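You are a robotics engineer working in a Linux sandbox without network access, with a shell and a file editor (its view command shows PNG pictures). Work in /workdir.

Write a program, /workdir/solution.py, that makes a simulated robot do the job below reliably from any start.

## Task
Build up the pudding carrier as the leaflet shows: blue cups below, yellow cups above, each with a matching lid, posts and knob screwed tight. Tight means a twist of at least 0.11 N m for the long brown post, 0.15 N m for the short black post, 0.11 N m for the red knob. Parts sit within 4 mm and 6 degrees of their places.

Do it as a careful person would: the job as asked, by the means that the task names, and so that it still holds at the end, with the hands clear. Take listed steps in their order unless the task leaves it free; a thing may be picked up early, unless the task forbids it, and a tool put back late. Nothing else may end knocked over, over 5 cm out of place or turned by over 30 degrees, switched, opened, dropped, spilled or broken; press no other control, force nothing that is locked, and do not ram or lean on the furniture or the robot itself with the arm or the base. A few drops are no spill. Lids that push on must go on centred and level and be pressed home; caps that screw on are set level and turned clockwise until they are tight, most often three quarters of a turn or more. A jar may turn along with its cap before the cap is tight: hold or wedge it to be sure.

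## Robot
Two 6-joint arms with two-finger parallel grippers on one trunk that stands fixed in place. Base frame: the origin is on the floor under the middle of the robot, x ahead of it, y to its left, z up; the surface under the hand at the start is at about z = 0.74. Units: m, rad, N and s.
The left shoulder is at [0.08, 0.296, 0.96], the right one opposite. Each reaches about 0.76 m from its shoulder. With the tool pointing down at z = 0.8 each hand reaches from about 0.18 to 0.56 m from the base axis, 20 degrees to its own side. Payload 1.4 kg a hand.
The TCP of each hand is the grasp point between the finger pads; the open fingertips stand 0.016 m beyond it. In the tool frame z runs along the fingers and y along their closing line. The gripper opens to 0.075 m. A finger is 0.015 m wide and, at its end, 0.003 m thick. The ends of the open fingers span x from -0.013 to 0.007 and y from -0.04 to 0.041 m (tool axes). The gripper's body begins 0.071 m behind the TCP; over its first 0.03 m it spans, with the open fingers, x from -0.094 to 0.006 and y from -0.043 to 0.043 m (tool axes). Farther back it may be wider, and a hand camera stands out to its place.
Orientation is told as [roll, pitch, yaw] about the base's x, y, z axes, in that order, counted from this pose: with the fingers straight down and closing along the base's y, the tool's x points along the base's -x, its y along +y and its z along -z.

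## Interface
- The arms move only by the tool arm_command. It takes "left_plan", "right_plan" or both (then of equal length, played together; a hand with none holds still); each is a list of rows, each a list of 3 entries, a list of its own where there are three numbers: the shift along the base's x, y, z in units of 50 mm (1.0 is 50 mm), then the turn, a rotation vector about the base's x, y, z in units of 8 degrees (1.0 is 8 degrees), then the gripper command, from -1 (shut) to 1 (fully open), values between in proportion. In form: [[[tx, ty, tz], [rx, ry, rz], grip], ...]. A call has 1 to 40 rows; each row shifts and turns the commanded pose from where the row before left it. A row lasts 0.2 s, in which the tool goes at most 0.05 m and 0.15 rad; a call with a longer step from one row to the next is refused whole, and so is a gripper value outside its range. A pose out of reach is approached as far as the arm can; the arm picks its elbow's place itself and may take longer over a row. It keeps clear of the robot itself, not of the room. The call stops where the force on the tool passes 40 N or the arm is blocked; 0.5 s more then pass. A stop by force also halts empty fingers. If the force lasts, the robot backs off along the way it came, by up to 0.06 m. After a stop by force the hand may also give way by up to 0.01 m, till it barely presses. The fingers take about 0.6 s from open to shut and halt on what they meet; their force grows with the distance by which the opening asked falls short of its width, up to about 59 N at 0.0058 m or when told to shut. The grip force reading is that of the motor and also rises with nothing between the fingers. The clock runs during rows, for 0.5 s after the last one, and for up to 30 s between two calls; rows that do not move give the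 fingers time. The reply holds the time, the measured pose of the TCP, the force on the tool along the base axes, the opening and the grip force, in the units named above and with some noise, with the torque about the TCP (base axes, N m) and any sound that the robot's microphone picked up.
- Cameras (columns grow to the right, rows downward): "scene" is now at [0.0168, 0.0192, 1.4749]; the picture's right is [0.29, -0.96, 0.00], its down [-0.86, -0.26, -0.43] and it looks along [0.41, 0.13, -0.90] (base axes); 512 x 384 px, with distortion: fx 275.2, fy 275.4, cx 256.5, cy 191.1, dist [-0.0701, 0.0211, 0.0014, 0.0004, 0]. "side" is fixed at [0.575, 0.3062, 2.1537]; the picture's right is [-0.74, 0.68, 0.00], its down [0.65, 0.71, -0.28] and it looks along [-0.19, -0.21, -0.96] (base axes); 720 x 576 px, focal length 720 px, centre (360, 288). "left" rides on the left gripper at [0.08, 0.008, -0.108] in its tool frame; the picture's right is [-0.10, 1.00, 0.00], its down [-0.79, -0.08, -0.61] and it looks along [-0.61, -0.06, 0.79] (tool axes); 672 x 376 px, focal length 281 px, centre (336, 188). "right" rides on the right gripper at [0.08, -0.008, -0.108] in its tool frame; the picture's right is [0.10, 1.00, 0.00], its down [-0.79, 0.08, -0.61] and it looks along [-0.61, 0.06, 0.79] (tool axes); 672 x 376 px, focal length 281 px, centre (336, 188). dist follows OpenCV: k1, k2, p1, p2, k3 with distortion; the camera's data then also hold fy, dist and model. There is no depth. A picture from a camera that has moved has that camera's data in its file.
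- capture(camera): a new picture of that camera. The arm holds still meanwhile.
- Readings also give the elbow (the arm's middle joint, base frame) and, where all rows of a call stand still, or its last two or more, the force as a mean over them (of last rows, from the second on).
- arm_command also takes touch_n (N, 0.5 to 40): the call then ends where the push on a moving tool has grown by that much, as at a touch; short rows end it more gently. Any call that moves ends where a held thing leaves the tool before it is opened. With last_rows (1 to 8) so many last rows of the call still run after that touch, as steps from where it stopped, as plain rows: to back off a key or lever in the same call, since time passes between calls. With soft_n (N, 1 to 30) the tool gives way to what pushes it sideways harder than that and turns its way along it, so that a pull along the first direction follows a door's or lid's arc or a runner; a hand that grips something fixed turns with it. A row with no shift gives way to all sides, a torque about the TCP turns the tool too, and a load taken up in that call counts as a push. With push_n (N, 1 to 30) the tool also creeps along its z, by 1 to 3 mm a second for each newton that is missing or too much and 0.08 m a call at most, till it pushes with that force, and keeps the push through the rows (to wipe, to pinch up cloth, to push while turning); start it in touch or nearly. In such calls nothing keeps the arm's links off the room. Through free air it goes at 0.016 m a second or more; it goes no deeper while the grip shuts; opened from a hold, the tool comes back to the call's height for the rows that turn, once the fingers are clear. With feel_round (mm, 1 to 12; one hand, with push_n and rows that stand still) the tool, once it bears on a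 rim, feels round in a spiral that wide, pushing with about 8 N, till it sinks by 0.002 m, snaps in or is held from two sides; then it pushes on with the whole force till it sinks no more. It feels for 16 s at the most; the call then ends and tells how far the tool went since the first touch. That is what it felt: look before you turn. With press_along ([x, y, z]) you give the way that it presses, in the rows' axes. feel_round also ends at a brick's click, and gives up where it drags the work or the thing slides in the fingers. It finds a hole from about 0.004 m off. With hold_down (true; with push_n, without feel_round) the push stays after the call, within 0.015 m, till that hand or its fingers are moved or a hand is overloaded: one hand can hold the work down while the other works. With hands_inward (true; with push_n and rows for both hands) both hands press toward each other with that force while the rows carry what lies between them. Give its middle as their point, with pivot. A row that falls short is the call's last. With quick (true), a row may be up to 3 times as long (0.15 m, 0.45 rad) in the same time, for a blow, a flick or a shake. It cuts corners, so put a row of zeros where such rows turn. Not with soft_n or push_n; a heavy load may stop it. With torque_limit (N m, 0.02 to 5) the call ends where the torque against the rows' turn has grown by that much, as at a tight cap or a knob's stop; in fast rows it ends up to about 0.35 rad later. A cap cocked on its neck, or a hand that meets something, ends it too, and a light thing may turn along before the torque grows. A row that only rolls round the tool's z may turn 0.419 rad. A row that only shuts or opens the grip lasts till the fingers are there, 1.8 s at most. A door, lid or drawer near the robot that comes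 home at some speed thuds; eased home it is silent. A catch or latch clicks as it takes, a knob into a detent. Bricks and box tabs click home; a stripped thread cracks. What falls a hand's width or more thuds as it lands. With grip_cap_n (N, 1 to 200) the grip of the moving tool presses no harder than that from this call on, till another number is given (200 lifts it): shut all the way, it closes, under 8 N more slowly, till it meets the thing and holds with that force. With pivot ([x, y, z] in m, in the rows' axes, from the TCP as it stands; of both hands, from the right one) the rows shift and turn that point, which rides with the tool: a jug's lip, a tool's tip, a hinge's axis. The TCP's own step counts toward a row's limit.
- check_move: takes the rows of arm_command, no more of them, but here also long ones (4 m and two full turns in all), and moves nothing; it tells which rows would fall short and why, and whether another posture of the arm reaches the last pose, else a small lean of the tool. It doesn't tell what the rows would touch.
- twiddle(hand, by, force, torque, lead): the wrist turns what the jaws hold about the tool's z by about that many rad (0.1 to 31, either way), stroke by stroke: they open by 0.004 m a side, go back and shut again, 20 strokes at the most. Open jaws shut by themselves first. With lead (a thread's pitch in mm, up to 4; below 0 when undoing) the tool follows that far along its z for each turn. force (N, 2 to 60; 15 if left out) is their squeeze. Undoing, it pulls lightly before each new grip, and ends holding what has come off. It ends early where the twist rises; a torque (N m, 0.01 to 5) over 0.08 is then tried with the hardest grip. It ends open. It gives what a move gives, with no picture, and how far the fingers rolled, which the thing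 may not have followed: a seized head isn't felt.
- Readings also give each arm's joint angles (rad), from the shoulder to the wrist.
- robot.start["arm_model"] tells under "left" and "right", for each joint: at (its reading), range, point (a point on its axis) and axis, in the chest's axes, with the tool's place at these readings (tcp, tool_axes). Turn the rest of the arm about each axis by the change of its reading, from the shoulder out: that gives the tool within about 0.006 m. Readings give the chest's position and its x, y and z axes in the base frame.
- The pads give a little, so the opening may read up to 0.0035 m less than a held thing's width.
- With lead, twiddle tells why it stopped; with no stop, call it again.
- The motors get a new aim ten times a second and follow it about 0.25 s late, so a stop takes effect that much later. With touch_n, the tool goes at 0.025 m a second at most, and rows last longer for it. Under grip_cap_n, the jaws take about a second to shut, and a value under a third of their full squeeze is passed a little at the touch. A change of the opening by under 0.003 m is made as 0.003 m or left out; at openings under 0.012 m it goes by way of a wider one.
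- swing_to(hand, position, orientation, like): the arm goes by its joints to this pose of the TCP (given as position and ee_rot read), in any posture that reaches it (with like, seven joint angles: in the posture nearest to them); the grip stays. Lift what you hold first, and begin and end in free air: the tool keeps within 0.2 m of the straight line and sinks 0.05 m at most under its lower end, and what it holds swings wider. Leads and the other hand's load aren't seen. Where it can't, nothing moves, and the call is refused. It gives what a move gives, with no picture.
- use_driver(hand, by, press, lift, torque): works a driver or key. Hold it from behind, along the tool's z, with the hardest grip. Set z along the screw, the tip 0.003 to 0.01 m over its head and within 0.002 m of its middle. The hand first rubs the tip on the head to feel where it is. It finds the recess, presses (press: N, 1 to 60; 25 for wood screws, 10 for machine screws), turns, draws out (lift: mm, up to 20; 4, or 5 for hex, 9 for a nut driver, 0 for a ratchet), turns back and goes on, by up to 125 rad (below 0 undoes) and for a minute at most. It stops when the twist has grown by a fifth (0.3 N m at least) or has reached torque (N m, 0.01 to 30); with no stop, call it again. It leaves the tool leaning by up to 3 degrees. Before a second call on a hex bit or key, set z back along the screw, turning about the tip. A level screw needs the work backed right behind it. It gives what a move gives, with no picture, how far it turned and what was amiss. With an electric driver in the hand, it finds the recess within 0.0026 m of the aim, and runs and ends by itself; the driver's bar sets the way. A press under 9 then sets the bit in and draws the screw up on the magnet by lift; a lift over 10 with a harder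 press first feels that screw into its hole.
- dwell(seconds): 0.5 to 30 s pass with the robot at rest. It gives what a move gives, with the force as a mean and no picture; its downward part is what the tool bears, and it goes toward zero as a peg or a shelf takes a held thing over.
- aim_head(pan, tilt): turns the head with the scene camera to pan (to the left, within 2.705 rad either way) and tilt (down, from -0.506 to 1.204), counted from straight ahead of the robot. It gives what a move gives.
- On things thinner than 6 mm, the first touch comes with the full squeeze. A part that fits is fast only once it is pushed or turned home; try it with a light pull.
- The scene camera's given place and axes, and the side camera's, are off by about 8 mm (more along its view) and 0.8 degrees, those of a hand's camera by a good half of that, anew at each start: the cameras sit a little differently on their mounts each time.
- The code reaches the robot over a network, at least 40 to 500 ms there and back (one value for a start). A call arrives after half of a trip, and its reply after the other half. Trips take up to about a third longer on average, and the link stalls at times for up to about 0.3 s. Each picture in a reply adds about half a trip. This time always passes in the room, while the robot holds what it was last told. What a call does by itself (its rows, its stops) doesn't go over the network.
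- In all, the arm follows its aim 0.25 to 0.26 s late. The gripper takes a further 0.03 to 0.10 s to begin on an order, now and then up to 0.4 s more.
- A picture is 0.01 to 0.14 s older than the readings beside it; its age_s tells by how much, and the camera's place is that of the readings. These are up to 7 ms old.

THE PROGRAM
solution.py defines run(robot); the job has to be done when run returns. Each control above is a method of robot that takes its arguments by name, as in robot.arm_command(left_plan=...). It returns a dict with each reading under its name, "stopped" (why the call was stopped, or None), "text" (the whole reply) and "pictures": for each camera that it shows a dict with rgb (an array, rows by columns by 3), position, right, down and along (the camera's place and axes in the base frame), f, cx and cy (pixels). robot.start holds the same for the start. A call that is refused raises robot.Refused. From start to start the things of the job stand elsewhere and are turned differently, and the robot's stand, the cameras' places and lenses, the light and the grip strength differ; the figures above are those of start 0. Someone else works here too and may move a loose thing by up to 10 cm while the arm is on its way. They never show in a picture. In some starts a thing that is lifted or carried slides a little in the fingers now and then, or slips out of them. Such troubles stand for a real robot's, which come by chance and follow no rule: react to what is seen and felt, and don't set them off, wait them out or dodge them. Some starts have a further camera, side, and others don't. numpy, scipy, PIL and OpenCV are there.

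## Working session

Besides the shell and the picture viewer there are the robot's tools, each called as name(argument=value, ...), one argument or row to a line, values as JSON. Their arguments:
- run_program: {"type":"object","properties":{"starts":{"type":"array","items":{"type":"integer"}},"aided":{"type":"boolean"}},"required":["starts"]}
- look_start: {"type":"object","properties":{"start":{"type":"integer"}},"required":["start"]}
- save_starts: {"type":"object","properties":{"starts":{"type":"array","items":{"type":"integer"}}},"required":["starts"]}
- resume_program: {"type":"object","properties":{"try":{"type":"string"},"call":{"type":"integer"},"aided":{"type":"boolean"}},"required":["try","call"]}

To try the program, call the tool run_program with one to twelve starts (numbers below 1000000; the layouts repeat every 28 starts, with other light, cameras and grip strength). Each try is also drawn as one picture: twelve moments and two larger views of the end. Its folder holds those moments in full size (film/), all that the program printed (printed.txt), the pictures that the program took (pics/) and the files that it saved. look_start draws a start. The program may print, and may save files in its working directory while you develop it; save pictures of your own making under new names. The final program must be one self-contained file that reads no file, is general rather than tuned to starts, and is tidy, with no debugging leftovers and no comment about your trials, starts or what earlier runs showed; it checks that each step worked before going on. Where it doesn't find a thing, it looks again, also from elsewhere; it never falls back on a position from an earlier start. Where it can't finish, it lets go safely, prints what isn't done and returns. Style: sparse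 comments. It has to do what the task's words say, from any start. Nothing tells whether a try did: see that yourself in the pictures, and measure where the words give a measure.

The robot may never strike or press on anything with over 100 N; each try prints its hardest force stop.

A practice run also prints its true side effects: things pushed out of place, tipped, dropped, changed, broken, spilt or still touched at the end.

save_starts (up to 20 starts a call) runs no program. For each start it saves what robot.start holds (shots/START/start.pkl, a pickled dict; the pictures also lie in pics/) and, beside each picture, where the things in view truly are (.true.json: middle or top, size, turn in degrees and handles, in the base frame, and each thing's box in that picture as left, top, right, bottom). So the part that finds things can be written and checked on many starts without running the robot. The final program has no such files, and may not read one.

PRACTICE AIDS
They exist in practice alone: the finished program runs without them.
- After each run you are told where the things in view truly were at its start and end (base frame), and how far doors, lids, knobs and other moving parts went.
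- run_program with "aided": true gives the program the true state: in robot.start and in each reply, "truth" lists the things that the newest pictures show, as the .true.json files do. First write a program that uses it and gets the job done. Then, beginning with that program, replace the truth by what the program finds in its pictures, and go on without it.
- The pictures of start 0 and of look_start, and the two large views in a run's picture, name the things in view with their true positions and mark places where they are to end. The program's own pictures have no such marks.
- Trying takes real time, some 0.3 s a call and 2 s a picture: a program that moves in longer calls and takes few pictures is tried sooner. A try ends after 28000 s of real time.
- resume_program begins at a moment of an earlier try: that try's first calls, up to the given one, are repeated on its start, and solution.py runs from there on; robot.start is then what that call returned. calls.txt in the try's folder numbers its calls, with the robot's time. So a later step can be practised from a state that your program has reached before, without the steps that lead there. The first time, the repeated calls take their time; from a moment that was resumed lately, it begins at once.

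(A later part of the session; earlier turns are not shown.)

```bash
cd /workdir; cat src/world.py
```

```text
from see import *

STAND = box((-0.2, 0.162), (-0.43, 0.43), (0.6, 0.865))
WORK_AREA = np.array([(0.14, -0.64, 0.72), (0.8, 0.64, 0.85)])
DEGREE = np.pi / 180

# How a joint's true angle differs from its reading (mrad, mean and spread): an offset, sag per N m,
# backlash by the last direction, wind-up per 10 mrad of lag, and a part that drifts as the arm moves.
BEND_MEAN = np.array([[0, 0, 0, -20, 0, 0], [0, 0.8, 0, 5.5, 10, 0], [-1, -0.1, -0.2, -0.3, -0.7, -0.5],
                      [-3, -0.4, -0.2, -0.1, -1, -0.3], [0] * 6]) / 1000
BEND_SPREAD = np.array([[20, 20, 20, 45, 30, 30], [0, 1.2, 1.5, 5, 6, 3], [1] * 6, [2, 1, 1, 1, 1, 1], [1, 1, 1, 1.5, 1.5, 1.5]]) / 1000


def spread_of(shift, turn):
    return np.diag(np.r_[np.ones(3) * shift, np.ones(3) * turn] ** 2)


def tilt_of(T):
    return np.arccos(np.clip(T[..., 2, 2], -1, 1))


class Node:
    """An estimated pose T, in the room or riding on a parent, with six slots in the filter's state."""

    def __init__(self, T, slot, parent=None):
        self.T, self.slot, self.parent = T, slot, parent

    @property
    def pose(self):
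        return self.T if self.parent is None else self.parent.pose @ self.T

    def twists(self, size):
        J = np.zeros((6, size)) if self.parent is None else self.parent.twists(size)
        J[:, self.slot] = adjoint(self.pose)
        return J


class Thing(Node):
    def __init__(self, kind, T, slot):
        super().__init__(T, slot)
        self.kind, self.shape = kind, kind.shape
        self.sightings, self.seen_at, self.settled, self.fit = 0, -1, False, None

    @property
    def placed(self):
        return isinstance(self.parent, Thing)

    @property
    def held(self):
        return isinstance(self.parent, ArmModel)

    @property
    def middle(self):
        return apply(self.pose, self.shape.middle)


class ArmModel:
    """Where an arm truly is, given its readings."""

    def __init__(self, hand, world):
        self.hand, self.bend, self.slot = hand, BEND_MEAN.copy(), world.allot(np.diag(BEND_SPREAD.ravel() ** 2))
        self.shoulder = pose(None, (0.06, 0.3 * SIDE[hand], SHOULDER_Z))
        self.root = Node(self.shoulder, world.allot(spread_of(0.006, 0.009)))
        self.camera = Node(camera_mount(hand), world.allot(spread_of([0.003, 0.003, 0.006], 0.006)), self)
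        self.q, self.way, self.lag, self.width = None, np.zeros(6), np.zeros(6), 0.075

    @property
    def placement(self):
        return self.root.T @ inv(self.shoulder)

    @property
    def pose(self):
        return self.tool

    def joints(self, T):
        """The readings at which the tool truly has the poses T, and the room to the joints' limits."""
        return ik(self.hand, inv(self.placement) @ T, self.error)

    def tools(self, q):
        return self.placement @ fk(self.hand, q + self.error)

    def refresh(self):
        self.load = np.array([np.ones(6), gravity_torques(self.hand, self.q), self.way, 100 * np.clip(self.lag, -0.02, 0.02), np.ones(6)])
        self.error = (self.bend * self.load).sum(0)
        points, axes, T = chain(self.hand, self.q + self.error)
        self.points, self.axes, self.tool = apply(self.placement, points), axes @ self.root.T[:3, :3].T, self.placement @ T

    def twists(self, size):
        J = self.root.twists(size)
        J[:, self.slot] = np.tile(np.c_[np.cross(self.points, self.axes), self.axes].T, len(self.load)) * self.load.ravel()
        return J

    def blocks(self):
        ends = apply(self.placement, link_ends(self.hand, self.q + self.error))
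        links = [(Block(rod(a, b, r + 0.008)), np.eye(4)) for a, b, r in zip(ends, ends[1:], LINK_RADII)]
        return hand_blocks(self.tool, self.width), links


class World:
    """One Kalman filter over the arms' errors, the cameras' mounts and the poses of all things."""

    def __init__(self):
        self.P, self.things, self.spare, self.lenses, self.clock = np.zeros((0, 0)), [], [], {}, 0
        self.arms = {hand: ArmModel(hand, self) for hand in SIDE}
        self.head, self.head_given = Node(np.eye(4), self.allot(spread_of(0.008, 0.012))), np.eye(4)

    def allot(self, spread):
        if self.spare:
            slot = self.spare.pop()
            self.P[slot], self.P[:, slot] = 0, 0
        else:
            slot = slice(len(self.P), len(self.P) + len(spread))
            self.P = np.pad(self.P, (0, len(spread)))
        self.P[slot, slot] = spread
        return slot

    def of(self, name):
        return [t for t in self.things if t.kind.name == name]

    def forget(self, thing):
        self.things.remove(thing)
        self.spare.append(thing.slot)

    def loosen(self, node, shift, turn):
        self.P[node.slot, node.slot] += spread_of(shift, turn)

    def reset(self, thing, T, spread):
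        self.P[thing.slot], self.P[:, thing.slot] = 0, 0
        self.P[thing.slot, thing.slot] = spread
        thing.T, thing.settled = T, False

    def spread(self, node, frame=None):
        """The covariance of a node's pose in its own axes, relative to another node or to the room."""
        A = self.relative(node, frame)
        return A @ self.P @ A.T

    def relative(self, node, frame):
        J = node.twists(len(self.P)) - (0 if frame is None else frame.twists(len(self.P)))
        return adjoint(inv(node.pose)) @ J

    def hand_over(self, thing, parent):
        """Lets a thing ride on an arm or on another thing, or with None stand in the room."""
        T, F = thing.pose, np.eye(len(self.P))
        F[thing.slot] = self.relative(thing, parent)
        self.P = F @ self.P @ F.T
        thing.parent, thing.T, thing.settled = parent, T if parent is None else inv(parent.pose) @ T, False

    def move_arm(self, hand, q, lag, width):
        arm = self.arms[hand]
        if arm.q is not None:
            step = q - arm.q
            arm.way = np.clip(arm.way + np.sign(step) * np.maximum(np.abs(step) - 0.002, 0) / 0.002, -1, 1)
            keep = np.exp(-np.linalg.norm(step) / 0.6 - np.minimum(np.abs(step), 0.02) * 2)
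            drift = slice(arm.slot.stop - 6, arm.slot.stop)
            arm.bend[-1] *= keep
            self.P[drift] *= keep[:, None]
            self.P[:, drift] *= keep
            self.P[drift, drift] += np.diag((1 - keep ** 2) * BEND_SPREAD[-1] ** 2)
        arm.q, arm.lag, arm.width = q, lag, width
        arm.refresh()

    def shift(self, dx):
        for arm in self.arms.values():
            arm.bend += dx[arm.slot].reshape(arm.bend.shape)
        for node in [self.head, *self.things, *(n for arm in self.arms.values() for n in (arm.root, arm.camera))]:
            node.T = nudged(node.T, dx[node.slot])
        for arm in self.arms.values():
            arm.refresh()

    def measure(self, node, frame, T, H, g=0, noise=0):
        """Takes in that node has the pose T in frame, with information H, pull g and an added covariance."""
        total = np.zeros(len(self.P))
        for _ in range(3):
            A = self.relative(node, frame)
            gain = self.P @ A.T @ np.linalg.inv(np.eye(6) + H @ (A @ self.P @ A.T + noise))
            expected = node.pose if frame is None else inv(frame.pose) @ node.pose
            step = gain @ (g + H @ (between(expected, T) + A @ total)) - total
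            self.shift(step)
            total += step
            if np.abs(step).max() < 0.004:
                break
        self.P -= gain @ H @ A @ self.P
        self.P = (self.P + self.P.T) / 2

    def pin(self, node, frame, T, spreads):
        """Takes in that node is at T in frame, as far as the six spreads tell; its turn about its own axis stays."""
        now = node.pose if frame is None else inv(frame.pose) @ node.pose
        turn = inv(T) @ now
        self.measure(node, frame, T @ pose(rot(2, np.arctan2(turn[1, 0], turn[0, 0]))), np.diag(np.power(spreads, -2.0)))

    def settle(self, thing):
        """A thing that stands nearly upright and nearly on the board or table does so exactly."""
        T, spread = thing.pose, np.sqrt(np.diag(self.spread(thing)))
        level = min((BOARD, TABLE), key=lambda z: abs(z - T[2, 3]))
        sure = spread[2] < 0.003 and spread[3:5].max() < 4 * DEGREE
        if sure and tilt_of(T) < 5 * DEGREE and abs(T[2, 3] - level) < 0.0035:
            self.pin(thing, None, pose(None, (*T[:2, 3], level)), [1, 1, 0.0006, 0.006, 0.006, 9])
            thing.settled = True

    def open_view(self, name, picture):
        if name not in self.lenses:
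            self.lenses[name] = Lens(picture)
        view = View(picture, self.lenses[name])
        if name in SIDE:
            arm = self.arms[name]
            view.camera = arm.camera
            if np.trace(self.P[arm.camera.slot, arm.camera.slot][:3, :3]) > 0.002 ** 2:
                self.find_mount(view, arm)
        else:
            view.camera, step = self.head, inv(self.head_given) @ given_camera(picture)
            self.head.T, self.head_given = self.head.T @ step, given_camera(picture)
            turn = np.linalg.norm(log_rot(step[:3, :3]))
            self.loosen(self.head, 0.0003 + 0.005 * min(turn, 1), 0.0005 + 0.008 * min(turn, 1))
        back = inv(view.camera.pose)
        view.add_cover([(Block(STAND), back)], 6)
        for hand, arm in self.arms.items():
            own, links = ([(block, back @ T) for block, T in blocks] for blocks in arm.blocks())
            if hand == name:
                view.add_cover(own[:len(FINGER_BLOCKS) + 2], 2)
            else:
                view.add_cover(own + links, 5)
        return view

    def find_mount(self, view, arm):
        """Measures how a camera sits on its hand from the outline of the fingers."""
        prior = inv(arm.camera.T)
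        edges = view.finger_edges(arm.width, prior)
        shifts = box(*(np.arange(-n, n + 1, 2) for n in (10, 10, 16))) / 1000
        uv, dark = view.lens.pixels(apply(prior, edges.X) + shifts[:, None]), cv2.GaussianBlur(view.planes[DARK], (0, 0), 1.5)
        step = np.clip(sample(dark, uv - 3 * edges.normal) - sample(dark, uv + 3 * edges.normal), -0.4, 0.4)
        fingers = Node(np.eye(4), slice(0, 0), arm)
        fingers.twists = arm.twists
        fit = view.fit(lambda T: view.finger_edges(arm.width, T), prior, self.spread(fingers, arm.camera), (6, 4, 3, 2, 2),
                       shifted(prior, shifts[step.mean(1).argmax()]))
        if fit and fit.share > 0.5:
            self.measure(fingers, arm.camera, fit.T, fit.H / 4, fit.g / 4, spread_of(0.0005, 0.002))

    def others(self, view, thing, T):
        """The other things that may overlap with one at T in the picture, as (shape, pose in the camera's frame)."""
        back, middle, out = inv(view.camera.pose), apply(T, thing.shape.middle), []
        for other in self.things:
            there = apply(back, other.middle)
            apart = np.arccos(np.clip(unit(middle) @ unit(there), -1, 1))
            if other is not thing and apart < 1.3 * (thing.shape.reach / np.linalg.norm(middle) + other.shape.reach / np.linalg.norm(there)) + 0.05:
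                out.append((other.shape, back @ other.pose))
        return out

    @staticmethod
    def view_noise(shape, T):
        """What a single view can't tell about a pose however many edges it shows, in the thing's own axes."""
        middle = apply(T, shape.middle)
        far, sight = np.linalg.norm(middle), unit(middle) @ T[:3, :3]
        noise = spread_of(0.0001 + 0.0009 * far, 0.0007 * far / shape.reach + 0.001)
        noise[:3, :3] += np.outer(sight, sight) * (0.002 * far + 0.0006 * far ** 2 / shape.reach) ** 2
        lever = adjoint(pose(None, shape.middle))
        return lever @ noise @ lever.T

    def attempt(self, view, thing, prior, spread, start=None):
        """Fits a thing in a view from a prior pose in the camera's frame; the fit gets a score from 0 to 1."""
        shape, T = thing.shape, prior if start is None else start
        far = max(np.linalg.norm(apply(T, shape.middle)), 0.05)
        doubt = view.lens.f[0] / far * np.sqrt(np.trace(spread[:3, :3]) + shape.reach ** 2 * np.trace(spread[3:5, 3:5]))
        size = view.lens.f[0] * shape.radius / far
        if start is None and doubt > 6:
            T = view.slide(shape, T, min(3 * doubt, 70))[0]
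        spans = [s for s in (12, 8, 5, 3) if s <= max(3, min(3 * doubt, 0.3 * size + 2))] + [2, 2]
        others = self.others(view, thing, T)
        fit = view.fit(lambda T: view.edges(shape, T, others), prior, spread + self.view_noise(shape, T), spans, T)
        if fit:
            fit.likeness = view.likeness(thing.kind, fit.T, others)
            fit.score, fit.size = 0.65 * fit.share + 0.35 * fit.likeness, size
        return fit

    def accept(self, view, thing, fit):
        self.measure(thing, view.camera, fit.T, fit.H / 3, fit.g / 3, self.view_noise(thing.shape, fit.T))
        if fit.size > 12 and fit.count > 25:
            thing.sightings, thing.seen_at, thing.fit = thing.sightings + 1, self.clock, fit
        if thing.parent is None and not (thing.settled or thing.kind.name == "base"):
            self.settle(thing)

    def showing(self, view, thing):
        """The share of a thing's outline that the view should show."""
        T = inv(view.camera.pose) @ thing.pose
        middle = apply(T, thing.shape.middle)
        if middle[2] < 0.03 or not view.lens.inside(view.lens.pixels(middle), -view.lens.f[0] * thing.shape.reach / middle[2]):
            return 0.0
        X = apply(T, thing.shape.contours(inv(T)[:3, 3], 0.006)[:, :3])
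        free = view.free(view.lens.pixels(X), X[:, 2]) & (X[:, 2] > 0.03)
        return (free & (cast_all(self.others(view, thing, T), X / np.maximum(X[:, 2:], 1e-3))[0] > X[:, 2] - 0.002)).mean()

    def track(self, view, thing):
        """Follows a known thing in a view. One that has plainly gone from its place is forgotten."""
        showing = self.showing(view, thing)
        if showing < (0.12 if thing.kind.folds else 0.3):
            return
        prior = inv(view.camera.pose) @ thing.pose
        spread = self.spread(thing, view.camera)
        fit = self.attempt(view, thing, prior, spread)
        score = fit.score if fit else 0
        if not (thing.sightings or thing.kind.folds or thing.parent):
            if fit and fit.size > 12 and showing > 0.55:
                view.doubtful.append((thing, score, fit.likeness))
            return
        if score < 0.72 and (fit is None or fit.size > 12):
            wide = spread_of([0.005, 0.005, 0], [0, 0, 8 * DEGREE]) if thing.kind.name == "base" else spread_of(0.005, 8 * DEGREE)
            second = self.attempt(view, thing, prior, spread + wide)
            if second and second.count > 25 and second.score > max(score + 0.12, 0.62):
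                self.P[thing.slot, thing.slot] += wide
                fit, score, thing.settled = second, second.score, False
        if score > 0.55:
            self.accept(view, thing, fit)
        elif showing > 0.55 and thing.parent is None and thing.kind.name != "base":
            view.doubtful.append((thing, score, view.likeness(thing.kind, prior, self.others(view, thing, prior))))

    def guesses(self, view, kind, uv):
        """The ways in which a thing may rest at a pixel, as (pose, spread)."""
        camera = view.camera.pose
        ray, out = camera[:3, :3] @ view.lens.rays(uv), []
        for rest in kind.rests:
            if rest == 0:
                ways = [(rot(2, a), BOARD - 0.003) for a in np.arange(4 if kind.folds else 1) * np.pi / 6]
                spread = spread_of([0.03, 0.03, 0.006], [0.05, 0.05, 0.3 * bool(kind.folds)])
            else:
                ways = [(rot(2, a) @ rot(1, rest), 0.748) for a in np.arange(12 if rest < 3 else 1) * np.pi / 6]
                spread = spread_of([0.03, 0.03, 0.006], [0.2, 0.2, 0])
            for R, level in ways:
                height = level - kind.shape.lowest(rest) + R[2] @ kind.shape.middle
                middle = camera[:3, 3] + ray * (height - camera[2, 3]) / ray[2]
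                T, S = pose(R, middle - R @ kind.shape.middle), spread.copy()
                S[:3, :3] = R.T @ S[:3, :3] @ R
                lever = adjoint(pose(None, kind.shape.middle))
                out.append((T, lever @ S @ lever.T, rest))
        return out

    def identify(self, view, kinds, uv, planes):
        """The best explanation of a patch of paint: (fit, thing, spread) or None."""
        back, tries = inv(view.camera.pose), []
        J = view.camera.twists(len(self.P))
        unsure = J @ self.P @ J.T
        for kind in kinds:
            ranked = []
            for T, spread, rest in self.guesses(view, kind, uv):
                span = view.lens.f[0] * kind.shape.reach / max(apply(back @ T, kind.shape.middle)[2], 0.05) * 0.7
                start, score = view.slide(kind.shape, back @ T, span, planes)
                ranked.append((score, rest, Thing(kind, T, None), spread, start))
            ranked.sort(key=lambda r: -r[0])
            tries += [r for r in ranked if r[1] == 0][:2] + [r for r in ranked if r[1] > 0][:4]
        best = None
        for _, rest, thing, spread, start in sorted(tries, key=lambda r: r[1] > 0):
            A = adjoint(inv(thing.T))
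            fit = self.attempt(view, thing, back @ thing.T, spread + A @ unsure @ A.T, start)
            if fit and fit.count > 14:
                there = view.camera.pose @ fit.T
                low = there[2, 3] + thing.shape.lowest(tilt_of(there))
                fit.rank = fit.score + 0.05 * np.log(fit.count) + 0.02 * (rest == 0) - 0.05 * (rest > 2)
                fit.rank -= 20 * max(abs(low - 0.747) - 0.018, 0) + 0.5 * max(abs(tilt_of(there) - rest) - 0.25, 0)
                if best is None or fit.rank > best[0].rank:
                    best = fit, thing, spread
                if fit.score > 0.9 and fit.size > 14:
                    break
        return best if best and best[0].score > 0.62 and best[0].likeness > 0.45 and best[0].rank > 0.78 else None

    def unexplained(self, view):
        """The pixels of the work area that show no known thing, and how many metres each spans."""
        camera = view.camera.pose
        rays = view.lens.grid @ camera[:3, :3].T.astype(np.float32)
        depth = (0.765 - camera[2, 3]) / np.minimum(rays[..., 2], -1e-3)
        spots = camera[:3, 3] + rays * depth[..., None]
        free = ((spots > WORK_AREA[0]) & (spots < WORK_AREA[1])).all(-1) & (view.cover > 8) & (depth < 1.1)
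        for thing in self.things:
            self.explain(view, thing, free)
        return free, depth / view.lens.f[0]

    @staticmethod
    def explain(view, thing, free):
        T = inv(view.camera.pose) @ thing.pose
        if apply(T, thing.shape.middle)[2] > 0.02:
            window, paint, empty = view.render(thing.shape, T, (), 4, 2)
            if empty.size:
                area = free[window[0].start:window[0].stop, window[1].start:window[1].stop]
                covered = cv2.dilate((~empty).astype(np.uint8), np.ones((3, 3))).repeat(2, 0).repeat(2, 1)
                area &= covered[:area.shape[0], :area.shape[1]] == 0

    def discover(self, view, kinds):
        free, scale = self.unexplained(view)
        for paint in dict.fromkeys(kind.paint for kind in kinds):
            group = [kind for kind in kinds if kind.paint == paint]
            radius = min(kind.shape.radius for kind in group)
            fresh, failures = free.copy(), 0
            while failures < 3 and fresh.any():
                size = max(int(radius / np.median(scale[fresh])), 2)
                mask = ((view.planes[paint] > 0.5) & fresh & free).astype(np.float32)
                dense = cv2.blur(cv2.blur(mask, (size + 1,) * 2), (size + 1,) * 2) * mask
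                y, x = np.unravel_index(dense.argmax(), dense.shape)
                if dense[y, x] < 0.25:
                    break
                planes = {p: np.where(free, plane, np.minimum(plane, 0.4)) for p, plane in view.planes.items()}
                found = self.identify(view, group, np.array([x, y], float), planes)
                if found and self.admit(view, *found):
                    self.explain(view, found[1], free)
                else:
                    failures += 1
                fresh &= np.hypot(*np.ogrid[-y:fresh.shape[0] - y, -x:fresh.shape[1] - x]) > (0.5 if found else 1.3) * size

    def admit(self, view, fit, thing, spread):
        middle = apply(view.camera.pose @ fit.T, thing.shape.middle)
        if box_distance(middle, *WORK_AREA) > 0 or any(t.shape.distance(apply(inv(t.pose), middle)) < 0.004 for t in self.things):
            return False
        if thing.kind.name == "base":
            thing.T, spread = pose(thing.T[:3, :3], (*thing.T[:2, 3], BOARD)), spread_of([0.03, 0.03, 1e-4], [1e-4, 1e-4, 0.3])
        thing.slot = self.allot(spread)
        self.things.append(thing)
        self.accept(view, thing, fit)
        return True

    def wanted(self):
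        """The kinds of which fewer things are known for sure than there are."""
        return [kind for kind in KINDS.values() if sum(t.sightings > 1 for t in self.of(kind.name)) < kind.count]

    def observe(self, name, picture, only=None):
        self.clock += 1
        view = self.open_view(name, picture)
        view.doubtful, eye = [], view.camera.pose[:3, 3]
        things = [t for t in self.things if only is None or t in only]
        for thing in sorted(things, key=lambda t: (t.kind.name != "base", not t.placed, np.linalg.norm(t.middle - eye) / t.shape.radius)):
            self.track(view, thing)
        for thing, score, likeness in view.doubtful:
            self.reconsider(view, thing, score, likeness)
        if only is None:
            self.discover(view, [kind for kind in self.wanted() if not (kind.folds and self.of(kind.name))])
        return view

    def reconsider(self, view, thing, score, likeness):
        """A thing doesn't look as expected: it lies another way, or it has gone."""
        self.things.remove(thing)
        kinds = [kind for kind in KINDS.values() if kind.paint == thing.kind.paint and kind.name != "base"]
        uv = view.lens.pixels(apply(inv(view.camera.pose), thing.middle))
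        free = self.unexplained(view)[0]
        planes = {p: np.where(free, plane, np.minimum(plane, 0.4)) for p, plane in view.planes.items()}
        found = self.identify(view, kinds, uv, planes)
        if (found and found[0].size > 12 and self.admit(view, *found)) or likeness < 0.1 or thing.sightings == 0 and score < 0.4:
            self.spare.append(thing.slot)
        else:
            self.things.append(thing)
```

```bash
cd /workdir; cat src/see.py src/move.py
```

```text
from body import *


def soft(x):
    return 1 / (1 + np.exp(-np.clip(x, -30, 30)))


def paint_planes(rgb):
    """How well each pixel matches each paint, from 0 to 1."""
    log = np.log(cv2.GaussianBlur(rgb, (0, 0), 0.5) + 8)
    a, b, light = log[..., 0] - log[..., 1], log[..., 1] - log[..., 2], log.max(2)
    blue = soft(-(a + b + 0.1) / 0.07)
    grey, lit = soft((0.4 - a - b) / 0.07) * (1 - blue), soft((light - 4.15) / 0.1)
    yellowish, reddish = soft((0.3 + 0.25 * b - a) / 0.04), soft((0.42 * a - b) / 0.04)
    return {BLUE: blue, YELLOW: soft((b - 0.72) / 0.07) * yellowish, RED: soft((a - 0.55) / 0.06) * reddish,
            BROWN: soft((a - 0.55) / 0.04) * (1 - reddish) * (1 - yellowish),
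            WHITE: soft((0.45 - a - b) / 0.05) * (1 - blue) * soft((light - 4.5) / 0.1),
            PUDDING: soft((0.75 - a - b) / 0.07) * (1 - blue) * lit,
            BLACK: grey * (1 - lit), STEEL: grey * lit, DARK: (5.6 - light) * 0.8}


class Edges:
    """Points X on a model's edges, with their pixels, normals, weights and the paints on either side."""

    def __init__(self, X, uv, normal, depth, weight, paints, tag=None):
        self.X, self.uv, self.normal, self.depth, self.weight, self.paints, self.tag = X, uv, normal, depth, weight, paints, tag


class Fit:
    """A pose in the camera's frame with the information H and the pull g that the edges give about it."""

    def __init__(self, T, H, g, edges, miss):
        self.T, self.H, self.g, self.edges, self.miss = T, H, g, edges, miss
        hits = np.minimum(2 * edges.match, 1) * np.exp(-0.5 * (miss / 0.9) ** 2)
        self.count = edges.weight.sum()
        self.share = hits @ edges.weight / self.count


class View:
    def __init__(self, picture, lens):
        self.lens, self.rgb = lens, picture["rgb"].astype(np.float32)
        self.planes = paint_planes(self.rgb)
        self.cover = np.full(self.rgb.shape[:2], 9, np.float32)

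    def add_cover(self, blocks, grow):
        """Notes the depth of the robot's own parts, given as (block, pose in the camera's frame), grown by some pixels."""
        depth = np.full(self.cover[::2, ::2].shape, 9, np.float32)
        for block, T in blocks:
            X = apply(T, block.points)
            if X[:, 2].max() > 0.02:
                window = tuple(slice(s.start // 2, (s.stop + 1) // 2) for s in self.lens.window(X))
                rays = self.lens.grid[::2, ::2][window]
                if rays.size:
                    depth[window] = np.minimum(depth[window], block.cast(inv(T)[:3, 3], rays @ T[:3, :3].astype(np.float32)))
        depth = depth.repeat(2, 0).repeat(2, 1)[:self.cover.shape[0], :self.cover.shape[1]]
        self.cover = np.minimum(self.cover, cv2.erode(depth, cv2.getStructuringElement(cv2.MORPH_ELLIPSE, (2 * grow + 1,) * 2)))

    def free(self, uv, depth):
        return (sample(self.cover, uv, cv2.INTER_NEAREST) > depth) & self.lens.inside(uv, 1)

    def project(self, T, X, tangents):
        C = apply(T, X)
        uv = self.lens.pixels(C)
        run = self.lens.pixels(C + 1e-4 * tangents @ T[:3, :3].T) - uv
        weight = np.minimum(1, np.linalg.norm(run, axis=1) * C[:, 2] / (1e-4 * self.lens.f[0]))
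        return uv, unit(run)[:, ::-1] * [1, -1], C[:, 2], weight

    def edges(self, shape, T, others=()):
        step = 3 * max(apply(T, shape.middle)[2], 0.08) / self.lens.f[0]
        rows = shape.contours(inv(T)[:3, 3], step)
        seen = self.project(T, rows[:, :3], rows[:, 3:6])
        keep = (seen[2] > 0.03) & self.lens.inside(seen[0]) & self.free(seen[0], seen[2])
        rows, (uv, normal, depth, weight) = rows[keep], (a[keep] for a in seen)
        rays = self.lens.rays(np.r_[uv - 0.6 * normal, uv + 0.6 * normal])
        hit, paints, owner = (a.reshape(2, -1) for a in cast_all([(shape, T), *others], rays))
        plain = paints[0] == paints[1]
        keep = (hit.min(0) > depth - 0.004) & ((owner == 0) & (hit < depth + 0.008)).any(0)
        keep &= ~plain | (paints[0] != NOTHING) & (hit.max(0) > hit.min(0) + 0.005)
        weight = weight * np.where(plain | np.isin(paints, (NOTHING, STEEL, WHITE)).all(0), 0.4, 1)
        return Edges(rows[keep, :3], uv[keep], normal[keep], depth[keep], weight[keep], paints[:, keep], rows[keep, 6])

    def finger_edges(self, width, T):
        X, tangents, inward = finger_outline(width)
        uv, normal, depth, weight = self.project(T, X, tangents)
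        normal *= -np.sign(((self.lens.pixels(apply(T, X + 1e-4 * inward)) - uv) * normal).sum(1))[:, None]
        return Edges(X, uv, normal, 0 * depth, weight, np.outer([DARK, NOTHING], np.ones(len(X), int)))

    def search(self, edges, span):
        """Finds for each point the edge in the picture that has the right paints, within span pixels."""
        steps = np.arange(-span - 3, span + 3.1, 0.5)
        points = edges.uv[:, None] + steps[:, None] * edges.normal[:, None]
        level, plain = np.zeros(points.shape[:2], np.float32), edges.paints[0] == edges.paints[1]
        for paint in set(np.unique(edges.paints)) - {NOTHING} | {DARK}:
            sign = (edges.paints[0] == paint).astype(np.float32) - (edges.paints[1] == paint) + 2.5 * (plain & (paint == DARK))
            if sign.any():
                level[sign != 0] += sign[sign != 0, None] * sample(self.planes[paint], points[sign != 0])
        fall = cv2.filter2D(level, -1, np.array([[1, 1, 1, 0, -1, -1, -1]], np.float32) / 3) * self.free(points, edges.depth[:, None])
        fall[plain] = np.abs(fall[plain])
        best = ((fall + 0.05) * np.exp(-0.5 * (steps / (span + 0.5)) ** 2) * (np.abs(steps) <= span)).argmax(1)
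        offset, fine = steps[best], np.arange(-2.5, 2.6, 0.5)
        for _ in range(2):
            strip = sample(self.rgb, edges.uv[:, None] + (offset[:, None] + fine)[..., None] * edges.normal[:, None])
            contrast = strip[:, 8] - strip[:, 2]
            slope = np.maximum(np.einsum("nsc,nc->ns", strip[:, 2:] - strip[:, :-2], unit(contrast)), 0)
            slope = slope ** 2 * np.exp(-0.5 * (fine[1:-1] / 1.3) ** 2)
            offset = offset + slope @ fine[1:-1] / (slope.sum(1) + 1e-6)
        edges.found = edges.uv + offset[:, None] * edges.normal
        edges.match = np.clip((fall[np.arange(len(best)), best] - 0.1) / 0.3, 0, 1)
        edges.trust = np.maximum(edges.match, 0.3 * (span <= 2)) * np.clip(np.linalg.norm(contrast, axis=1) / 20, 0, 1)

    def misses(self, edges, T):
        C = apply(T, edges.X)
        g = edges.normal * self.lens.f / C[:, 2:]
        g = np.c_[g, -(g * C[:, :2]).sum(1) / C[:, 2]] @ T[:3, :3]
        return ((edges.found - self.lens.pixels(C)) * edges.normal).sum(1), np.c_[g, np.cross(edges.X, g)]

    def fit(self, outline, prior, spread, spans, T=None):
        """The likeliest pose of a model whose edges outline(T) gives, from a prior pose with covariance spread."""
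        T = prior if T is None else T
        for span in spans:
            edges = outline(T)
            if edges.weight.sum() < 6:
                return None
            self.search(edges, span)
            for last in (False, False, True):
                miss, J = self.misses(edges, T)
                w = edges.trust * edges.weight / ((1 + (miss / (0.3 * span + 0.2)) ** 2) * (0.5 + span / 6)) ** 2
                H, g = J.T @ (w[:, None] * J), J.T @ (w * miss)
                if not last:
                    T = nudged(prior, spread @ np.linalg.solve(np.eye(6) + H @ spread, g + H @ between(prior, T)))
        return Fit(T, H, g, edges, miss)

    def render(self, shape, T, others=(), margin=0, stride=1):
        """The window round a thing, the paints that show of it there, and where nothing else is expected."""
        corners = apply(T, box((-shape.radius, shape.radius), (-shape.radius, shape.radius), (0, shape.height)))
        window = tuple(slice(s.start, s.stop, stride) for s in self.lens.window(corners, margin))
        rays = self.lens.grid[window]
        depth, paint, owner = (a.reshape(rays.shape[:2]) for a in cast_all([(shape, T), *others], rays.reshape(-1, 3)))
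        own = (owner == 0) & (depth < self.cover[window])
        return window, paint * own, (owner < 0) & (self.cover[window] > 8)

    def likeness(self, kind, T, others):
        """The share of a thing's pixels that have its paints, less the same paint spilling round it."""
        pixels = self.lens.f[0] * kind.shape.radius / max(apply(T, kind.shape.middle)[2], 0.05)
        window, paint, empty = self.render(kind.shape, T, others, 8, int(pixels / 14) + 1)
        if (paint > 0).sum() < 12:
            return 0.0
        paints = [p for p in np.unique(paint) if p not in (NOTHING, STEEL)] or [kind.paint]
        weights = np.array([min((paint == p).sum(), 30) + 1 for p in paints])
        shares = [self.planes[p][window][paint == p].sum() / max((paint == p).sum(), 1) for p in paints]
        match = np.exp(np.log(np.add(shares, 0.01)) @ weights / weights.sum())
        near, far = (cv2.dilate((paint > 0).astype(np.uint8), np.ones((k, k))) > 0 for k in (3, 9))
        band = far & ~near & empty
        spill, paper = (self.planes[p][window][band].sum() / (band.sum() + 10) for p in (kind.paint, WHITE))
        return match - 0.7 * spill - 3 * max(paper - 0.55, 0)

    def slide(self, shape, T, span, planes=None):
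        """Shifts a thing in the picture by up to span pixels to where its paints fit best; gives pose and score."""
        middle = apply(T, shape.middle)
        stride = int(self.lens.f[0] * shape.reach / max(middle[2], 0.05) / 18) + 1
        uv = self.lens.pixels(apply(T, box((-shape.radius, shape.radius), (-shape.radius, shape.radius), (0, shape.height))))
        low, high = np.maximum(uv.min(0) - 2 * stride, -span), np.minimum(uv.max(0) + 2 * stride, self.lens.size + span)
        if (high < low + 3 * stride).any():
            return T, 0.0
        n = int(np.ceil(span / stride))
        grid = np.stack(np.meshgrid(*(np.arange(a - n * stride, b + n * stride, stride) for a, b in zip(low, high))), -1)
        inner = grid[n:-n, n:-n]
        paint = cast_all([(shape, T)], self.lens.rays(inner.reshape(-1, 2)))[1].reshape(inner.shape[:2])
        free, score, total = self.free(grid, middle[2]), np.zeros((2 * n + 1,) * 2), 1e-9
        for p in set(np.unique(paint)) - {NOTHING, STEEL}:
            weight = 0.3 if p in (WHITE, PUDDING) else 1
            seen = (sample((planes or self.planes)[p], grid) - 0.4) * free
            score += weight * cv2.matchTemplate(seen, cv2.GaussianBlur((paint == p).astype(np.float32), (0, 0), 0.8), cv2.TM_CCORR)
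            total += weight * (paint == p).sum()
        y, x = np.unravel_index(score.argmax(), score.shape)
        target = self.lens.rays(self.lens.pixels(middle) + stride * np.array([x - n, y - n]))
        return pose(exp_rot(np.cross(unit(middle), unit(target)))) @ T, score.max() * (stride * middle[2] / self.lens.f[0]) ** 2
from world import *

MAX_OPENING = 0.075
DEADBAND = np.array([3.6, 13.4, 6.9, 5.7, 5.4, 5.3]) / 1000
SCATTER = np.array([2, 4, 5, 4, 3, 3]) / 1000
JOINT_SETS = [np.flatnonzero(chosen) for chosen in itertools.product((0, 1), repeat=6) if any(chosen)]
BRISK, GENTLE, SLOW = (0.04, 0.135), (0.014, 0.06), (0.005, 0.03)


class Setback(Exception):
    """A step went wrong; the job looks again and goes on from what it sees."""


class Drive:
    """Moves one arm. aim is where its motors pull to; friction holds each joint within DEADBAND of that."""

    def __init__(self, robot, world, hand):
        self.robot, self.world, self.hand, self.arm = robot, world, hand, world.arms[hand]
        self.aim, self.doubt, self.grip = read_joints(robot.start, hand), spread_of(0.003, 0.008), 1.0
        self.note(robot.start)

    def note(self, reply):
        self.reply, q = reply, read_joints(reply, self.hand)
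        self.world.move_arm(self.hand, q, self.aim - q, reply[self.hand + "_grip_width"])

    def send(self, aims, rests=0, touching=False, may_stop=False, **options):
        """Plays a list of aims as rows; gives why it stopped, if it did."""
        aims = np.array([self.aim, *aims] + [[self.aim, *aims][-1]] * rests)
        T, rows = fk(self.hand, aims), []
        for step in np.round([offset(A, B) for A, B in zip(T, T[1:])], 7):
            parts = int(max(np.linalg.norm(step[:3]) / 0.049, np.linalg.norm(step[3:]) / 0.147)) + 1
            rows += [[(step[:3] / 0.05 / parts).tolist(), (step[3:] / DEGREE / 8 / parts).tolist(), self.grip]] * parts
        for start in range(0, len(rows), 40):
            reply = self.robot.arm_command(**{self.hand + "_plan": rows[start:start + 40]}, **options)
            stopped = reply["stopped"] or next((key for key in reply if "out of reach" in key), None)
            if stopped:
                break
        q = read_joints(reply, self.hand)
        if stopped:
            self.aim, self.doubt = q, spread_of(0.003, 0.012)
        else:
            travel = np.abs(offset(T[0], T[-1]))
            self.aim = aims[-1]
            self.doubt = self.doubt + spread_of(0.0003 + 0.004 * travel[:3].max(), 0.0007 + 0.002 * travel[3:].max())
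            if not touching:
                self.correct_aim(q, np.sign(self.aim - aims[max(len(aims) - rests - 4, 0)]))
        self.note(reply)
        other = self.world.arms[other_than(self.hand)]
        self.world.move_arm(other.hand, read_joints(reply, other.hand), other.lag, other.width)
        if stopped and not may_stop:
            raise Setback(f"the {self.hand} arm stopped: {stopped}")
        return stopped

    def correct_aim(self, q, way):
        """The commanded pose is never told, but in free air a joint that has moved trails it by its friction."""
        moved = (q - self.arm.q) * way > 0.004
        miss, A = q + moved * way * DEADBAND - self.aim, np.linalg.inv(jacobian(self.hand, (q + self.aim) / 2))
        S = A @ self.doubt @ A.T + np.diag(np.where(moved, SCATTER, 2 * DEADBAND) ** 2)
        gain = self.doubt @ A.T @ np.linalg.inv(S)
        step, T = gain @ miss, fk(self.hand, self.aim)
        aim, room = ik(self.hand, pose(exp_rot(step[3:]) @ T[:3, :3], T[:3, 3] + step[:3]))
        if room > 0:
            self.aim, self.doubt = aim, self.doubt - gain @ A @ self.doubt
        self.robot.note("aim", miss=miss, moved=moved, step=step, nis=miss @ np.linalg.solve(S, miss))  #dev

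    def aims(self, path, speed, lead):
        """Aims that take the joints along a path with an easy start and end, ahead of it by their friction."""
        T = fk(self.hand, path)
        steps = np.maximum(np.linalg.norm(np.diff(T[:, :3, 3], axis=0), axis=1) / speed[0],
                           np.linalg.norm(log_rot(T[1:, :3, :3] @ T[:-1, :3, :3].swapaxes(1, 2)), axis=1) / speed[1])
        done = np.r_[0, np.cumsum(steps + 1e-9)]
        count = int(done[-1] + 1.5) + (done[-1] > 3)
        pace = np.minimum(1, np.minimum(np.arange(1, count + 1) / 2, np.arange(count, 0, -1) / 2.5))
        at = np.r_[0, np.cumsum(pace)] / pace.sum() * done[-1]
        qs, out = np.stack([np.interp(at, done, path[:, j]) for j in range(6)], 1), []
        for a, b in zip(qs, qs[1:]):
            lead = np.clip(lead + (b - a) / 0.002 * DEADBAND, -DEADBAND, DEADBAND)
            out.append(b + lead)
        return out

    def follow(self, *paths, speed=BRISK, **options):
        aims = [self.aim]
        for path in paths:
            aims += self.aims(path, speed, np.clip(aims[-1] - path[0], -DEADBAND, DEADBAND))
        return self.send(aims[1:], **options)

    def straight(self, T):
        """Readings along the tool's straight line to T, or None where the arm can't follow it."""
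        q, room = self.arm.joints(line(self.arm.tool, T, 12))
        return q if room[1:].min() >= min(room[0], 0.005) else None

    def go(self, T, speed=GENTLE, **options):
        path = self.straight(T)
        if path is None:
            raise Setback(f"the {self.hand} arm can't reach that far")
        return self.follow(path, speed=speed, **options)

    def home_in(self, T, point=(0, 0, 0), within=(0.0015, 0.0015, 0.0015), tries=4):
        """Nudges the arm till a point of the tool is where it would be with the tool at T; gives what is left."""
        last, scale = np.zeros(6), np.r_[within, 0.025, 0.025, 0.025]
        for attempt in range(tries + 1):
            here = apply(self.arm.tool, point)
            left = np.r_[apply(T, point) - here, offset(self.arm.tool, T)[3:]]
            if attempt == tries or np.linalg.norm((left / scale).reshape(2, 3), axis=1).max() < 1:
                return left[:3]
            if np.linalg.norm(left[:3]) > 0.008 or np.linalg.norm(left[3:]) > 0.05:
                self.go(T)
                continue
            J, before = (np.c_[np.cross(self.arm.axes, here - self.arm.points), self.arm.axes] / scale).T, self.arm.q
            step = self.surest_step(J, left / scale)
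            way = np.sign(step)
            aim = np.where(way == 0, self.aim, before + step + way * DEADBAND * 0.9)
            stuck = (way == last) & (way != 0)
            self.send([np.where(stuck, way * np.maximum(way * aim, way * self.aim + np.maximum(np.abs(step), 0.002) * 0.8), aim)])
            self.robot.note("nudge", step=step, got=self.arm.q - before, lead=self.aim - self.arm.q, stuck=stuck, left=left[:3], q=before, within=within, after=apply(T, point) - apply(self.arm.tool, point))  #dev
            last = way * (way * (self.arm.q - before) < 0.4 * np.abs(step))

    @staticmethod
    def surest_step(J, error):
        """Joints stick and slip, so each one that is moved adds scatter: the step uses as few as pay."""
        best, least = None, np.inf
        for joints in JOINT_SETS:
            A, step = J[:, joints], np.zeros(6)
            step[joints] = np.linalg.solve(A.T @ A + np.eye(len(joints)) / 0.04 ** 2, A.T @ error)
            cost = ((J @ step - error) ** 2).sum() + 0.5 * ((A * SCATTER[joints]) ** 2).sum() + (step ** 2).sum() / 0.04 ** 2
            if cost < least:
                best, least = step, cost
        return best

    @property
    def opening(self):
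        return (self.grip + 1) / 2 * MAX_OPENING

    def set_grip(self, grip, rests, **options):
        self.grip, self.doubt = grip, self.doubt + spread_of([0, 0, 0.001], 0)
        self.send([], rests, touching=True, **options)

    def open(self, width):
        self.set_grip(float(np.clip(2 * width / MAX_OPENING - 1, -1, 1)), 1, may_stop=True)

    def close(self, force):
        self.set_grip(-1.0, 2, grip_cap_n=force)
        return self.arm.width
```

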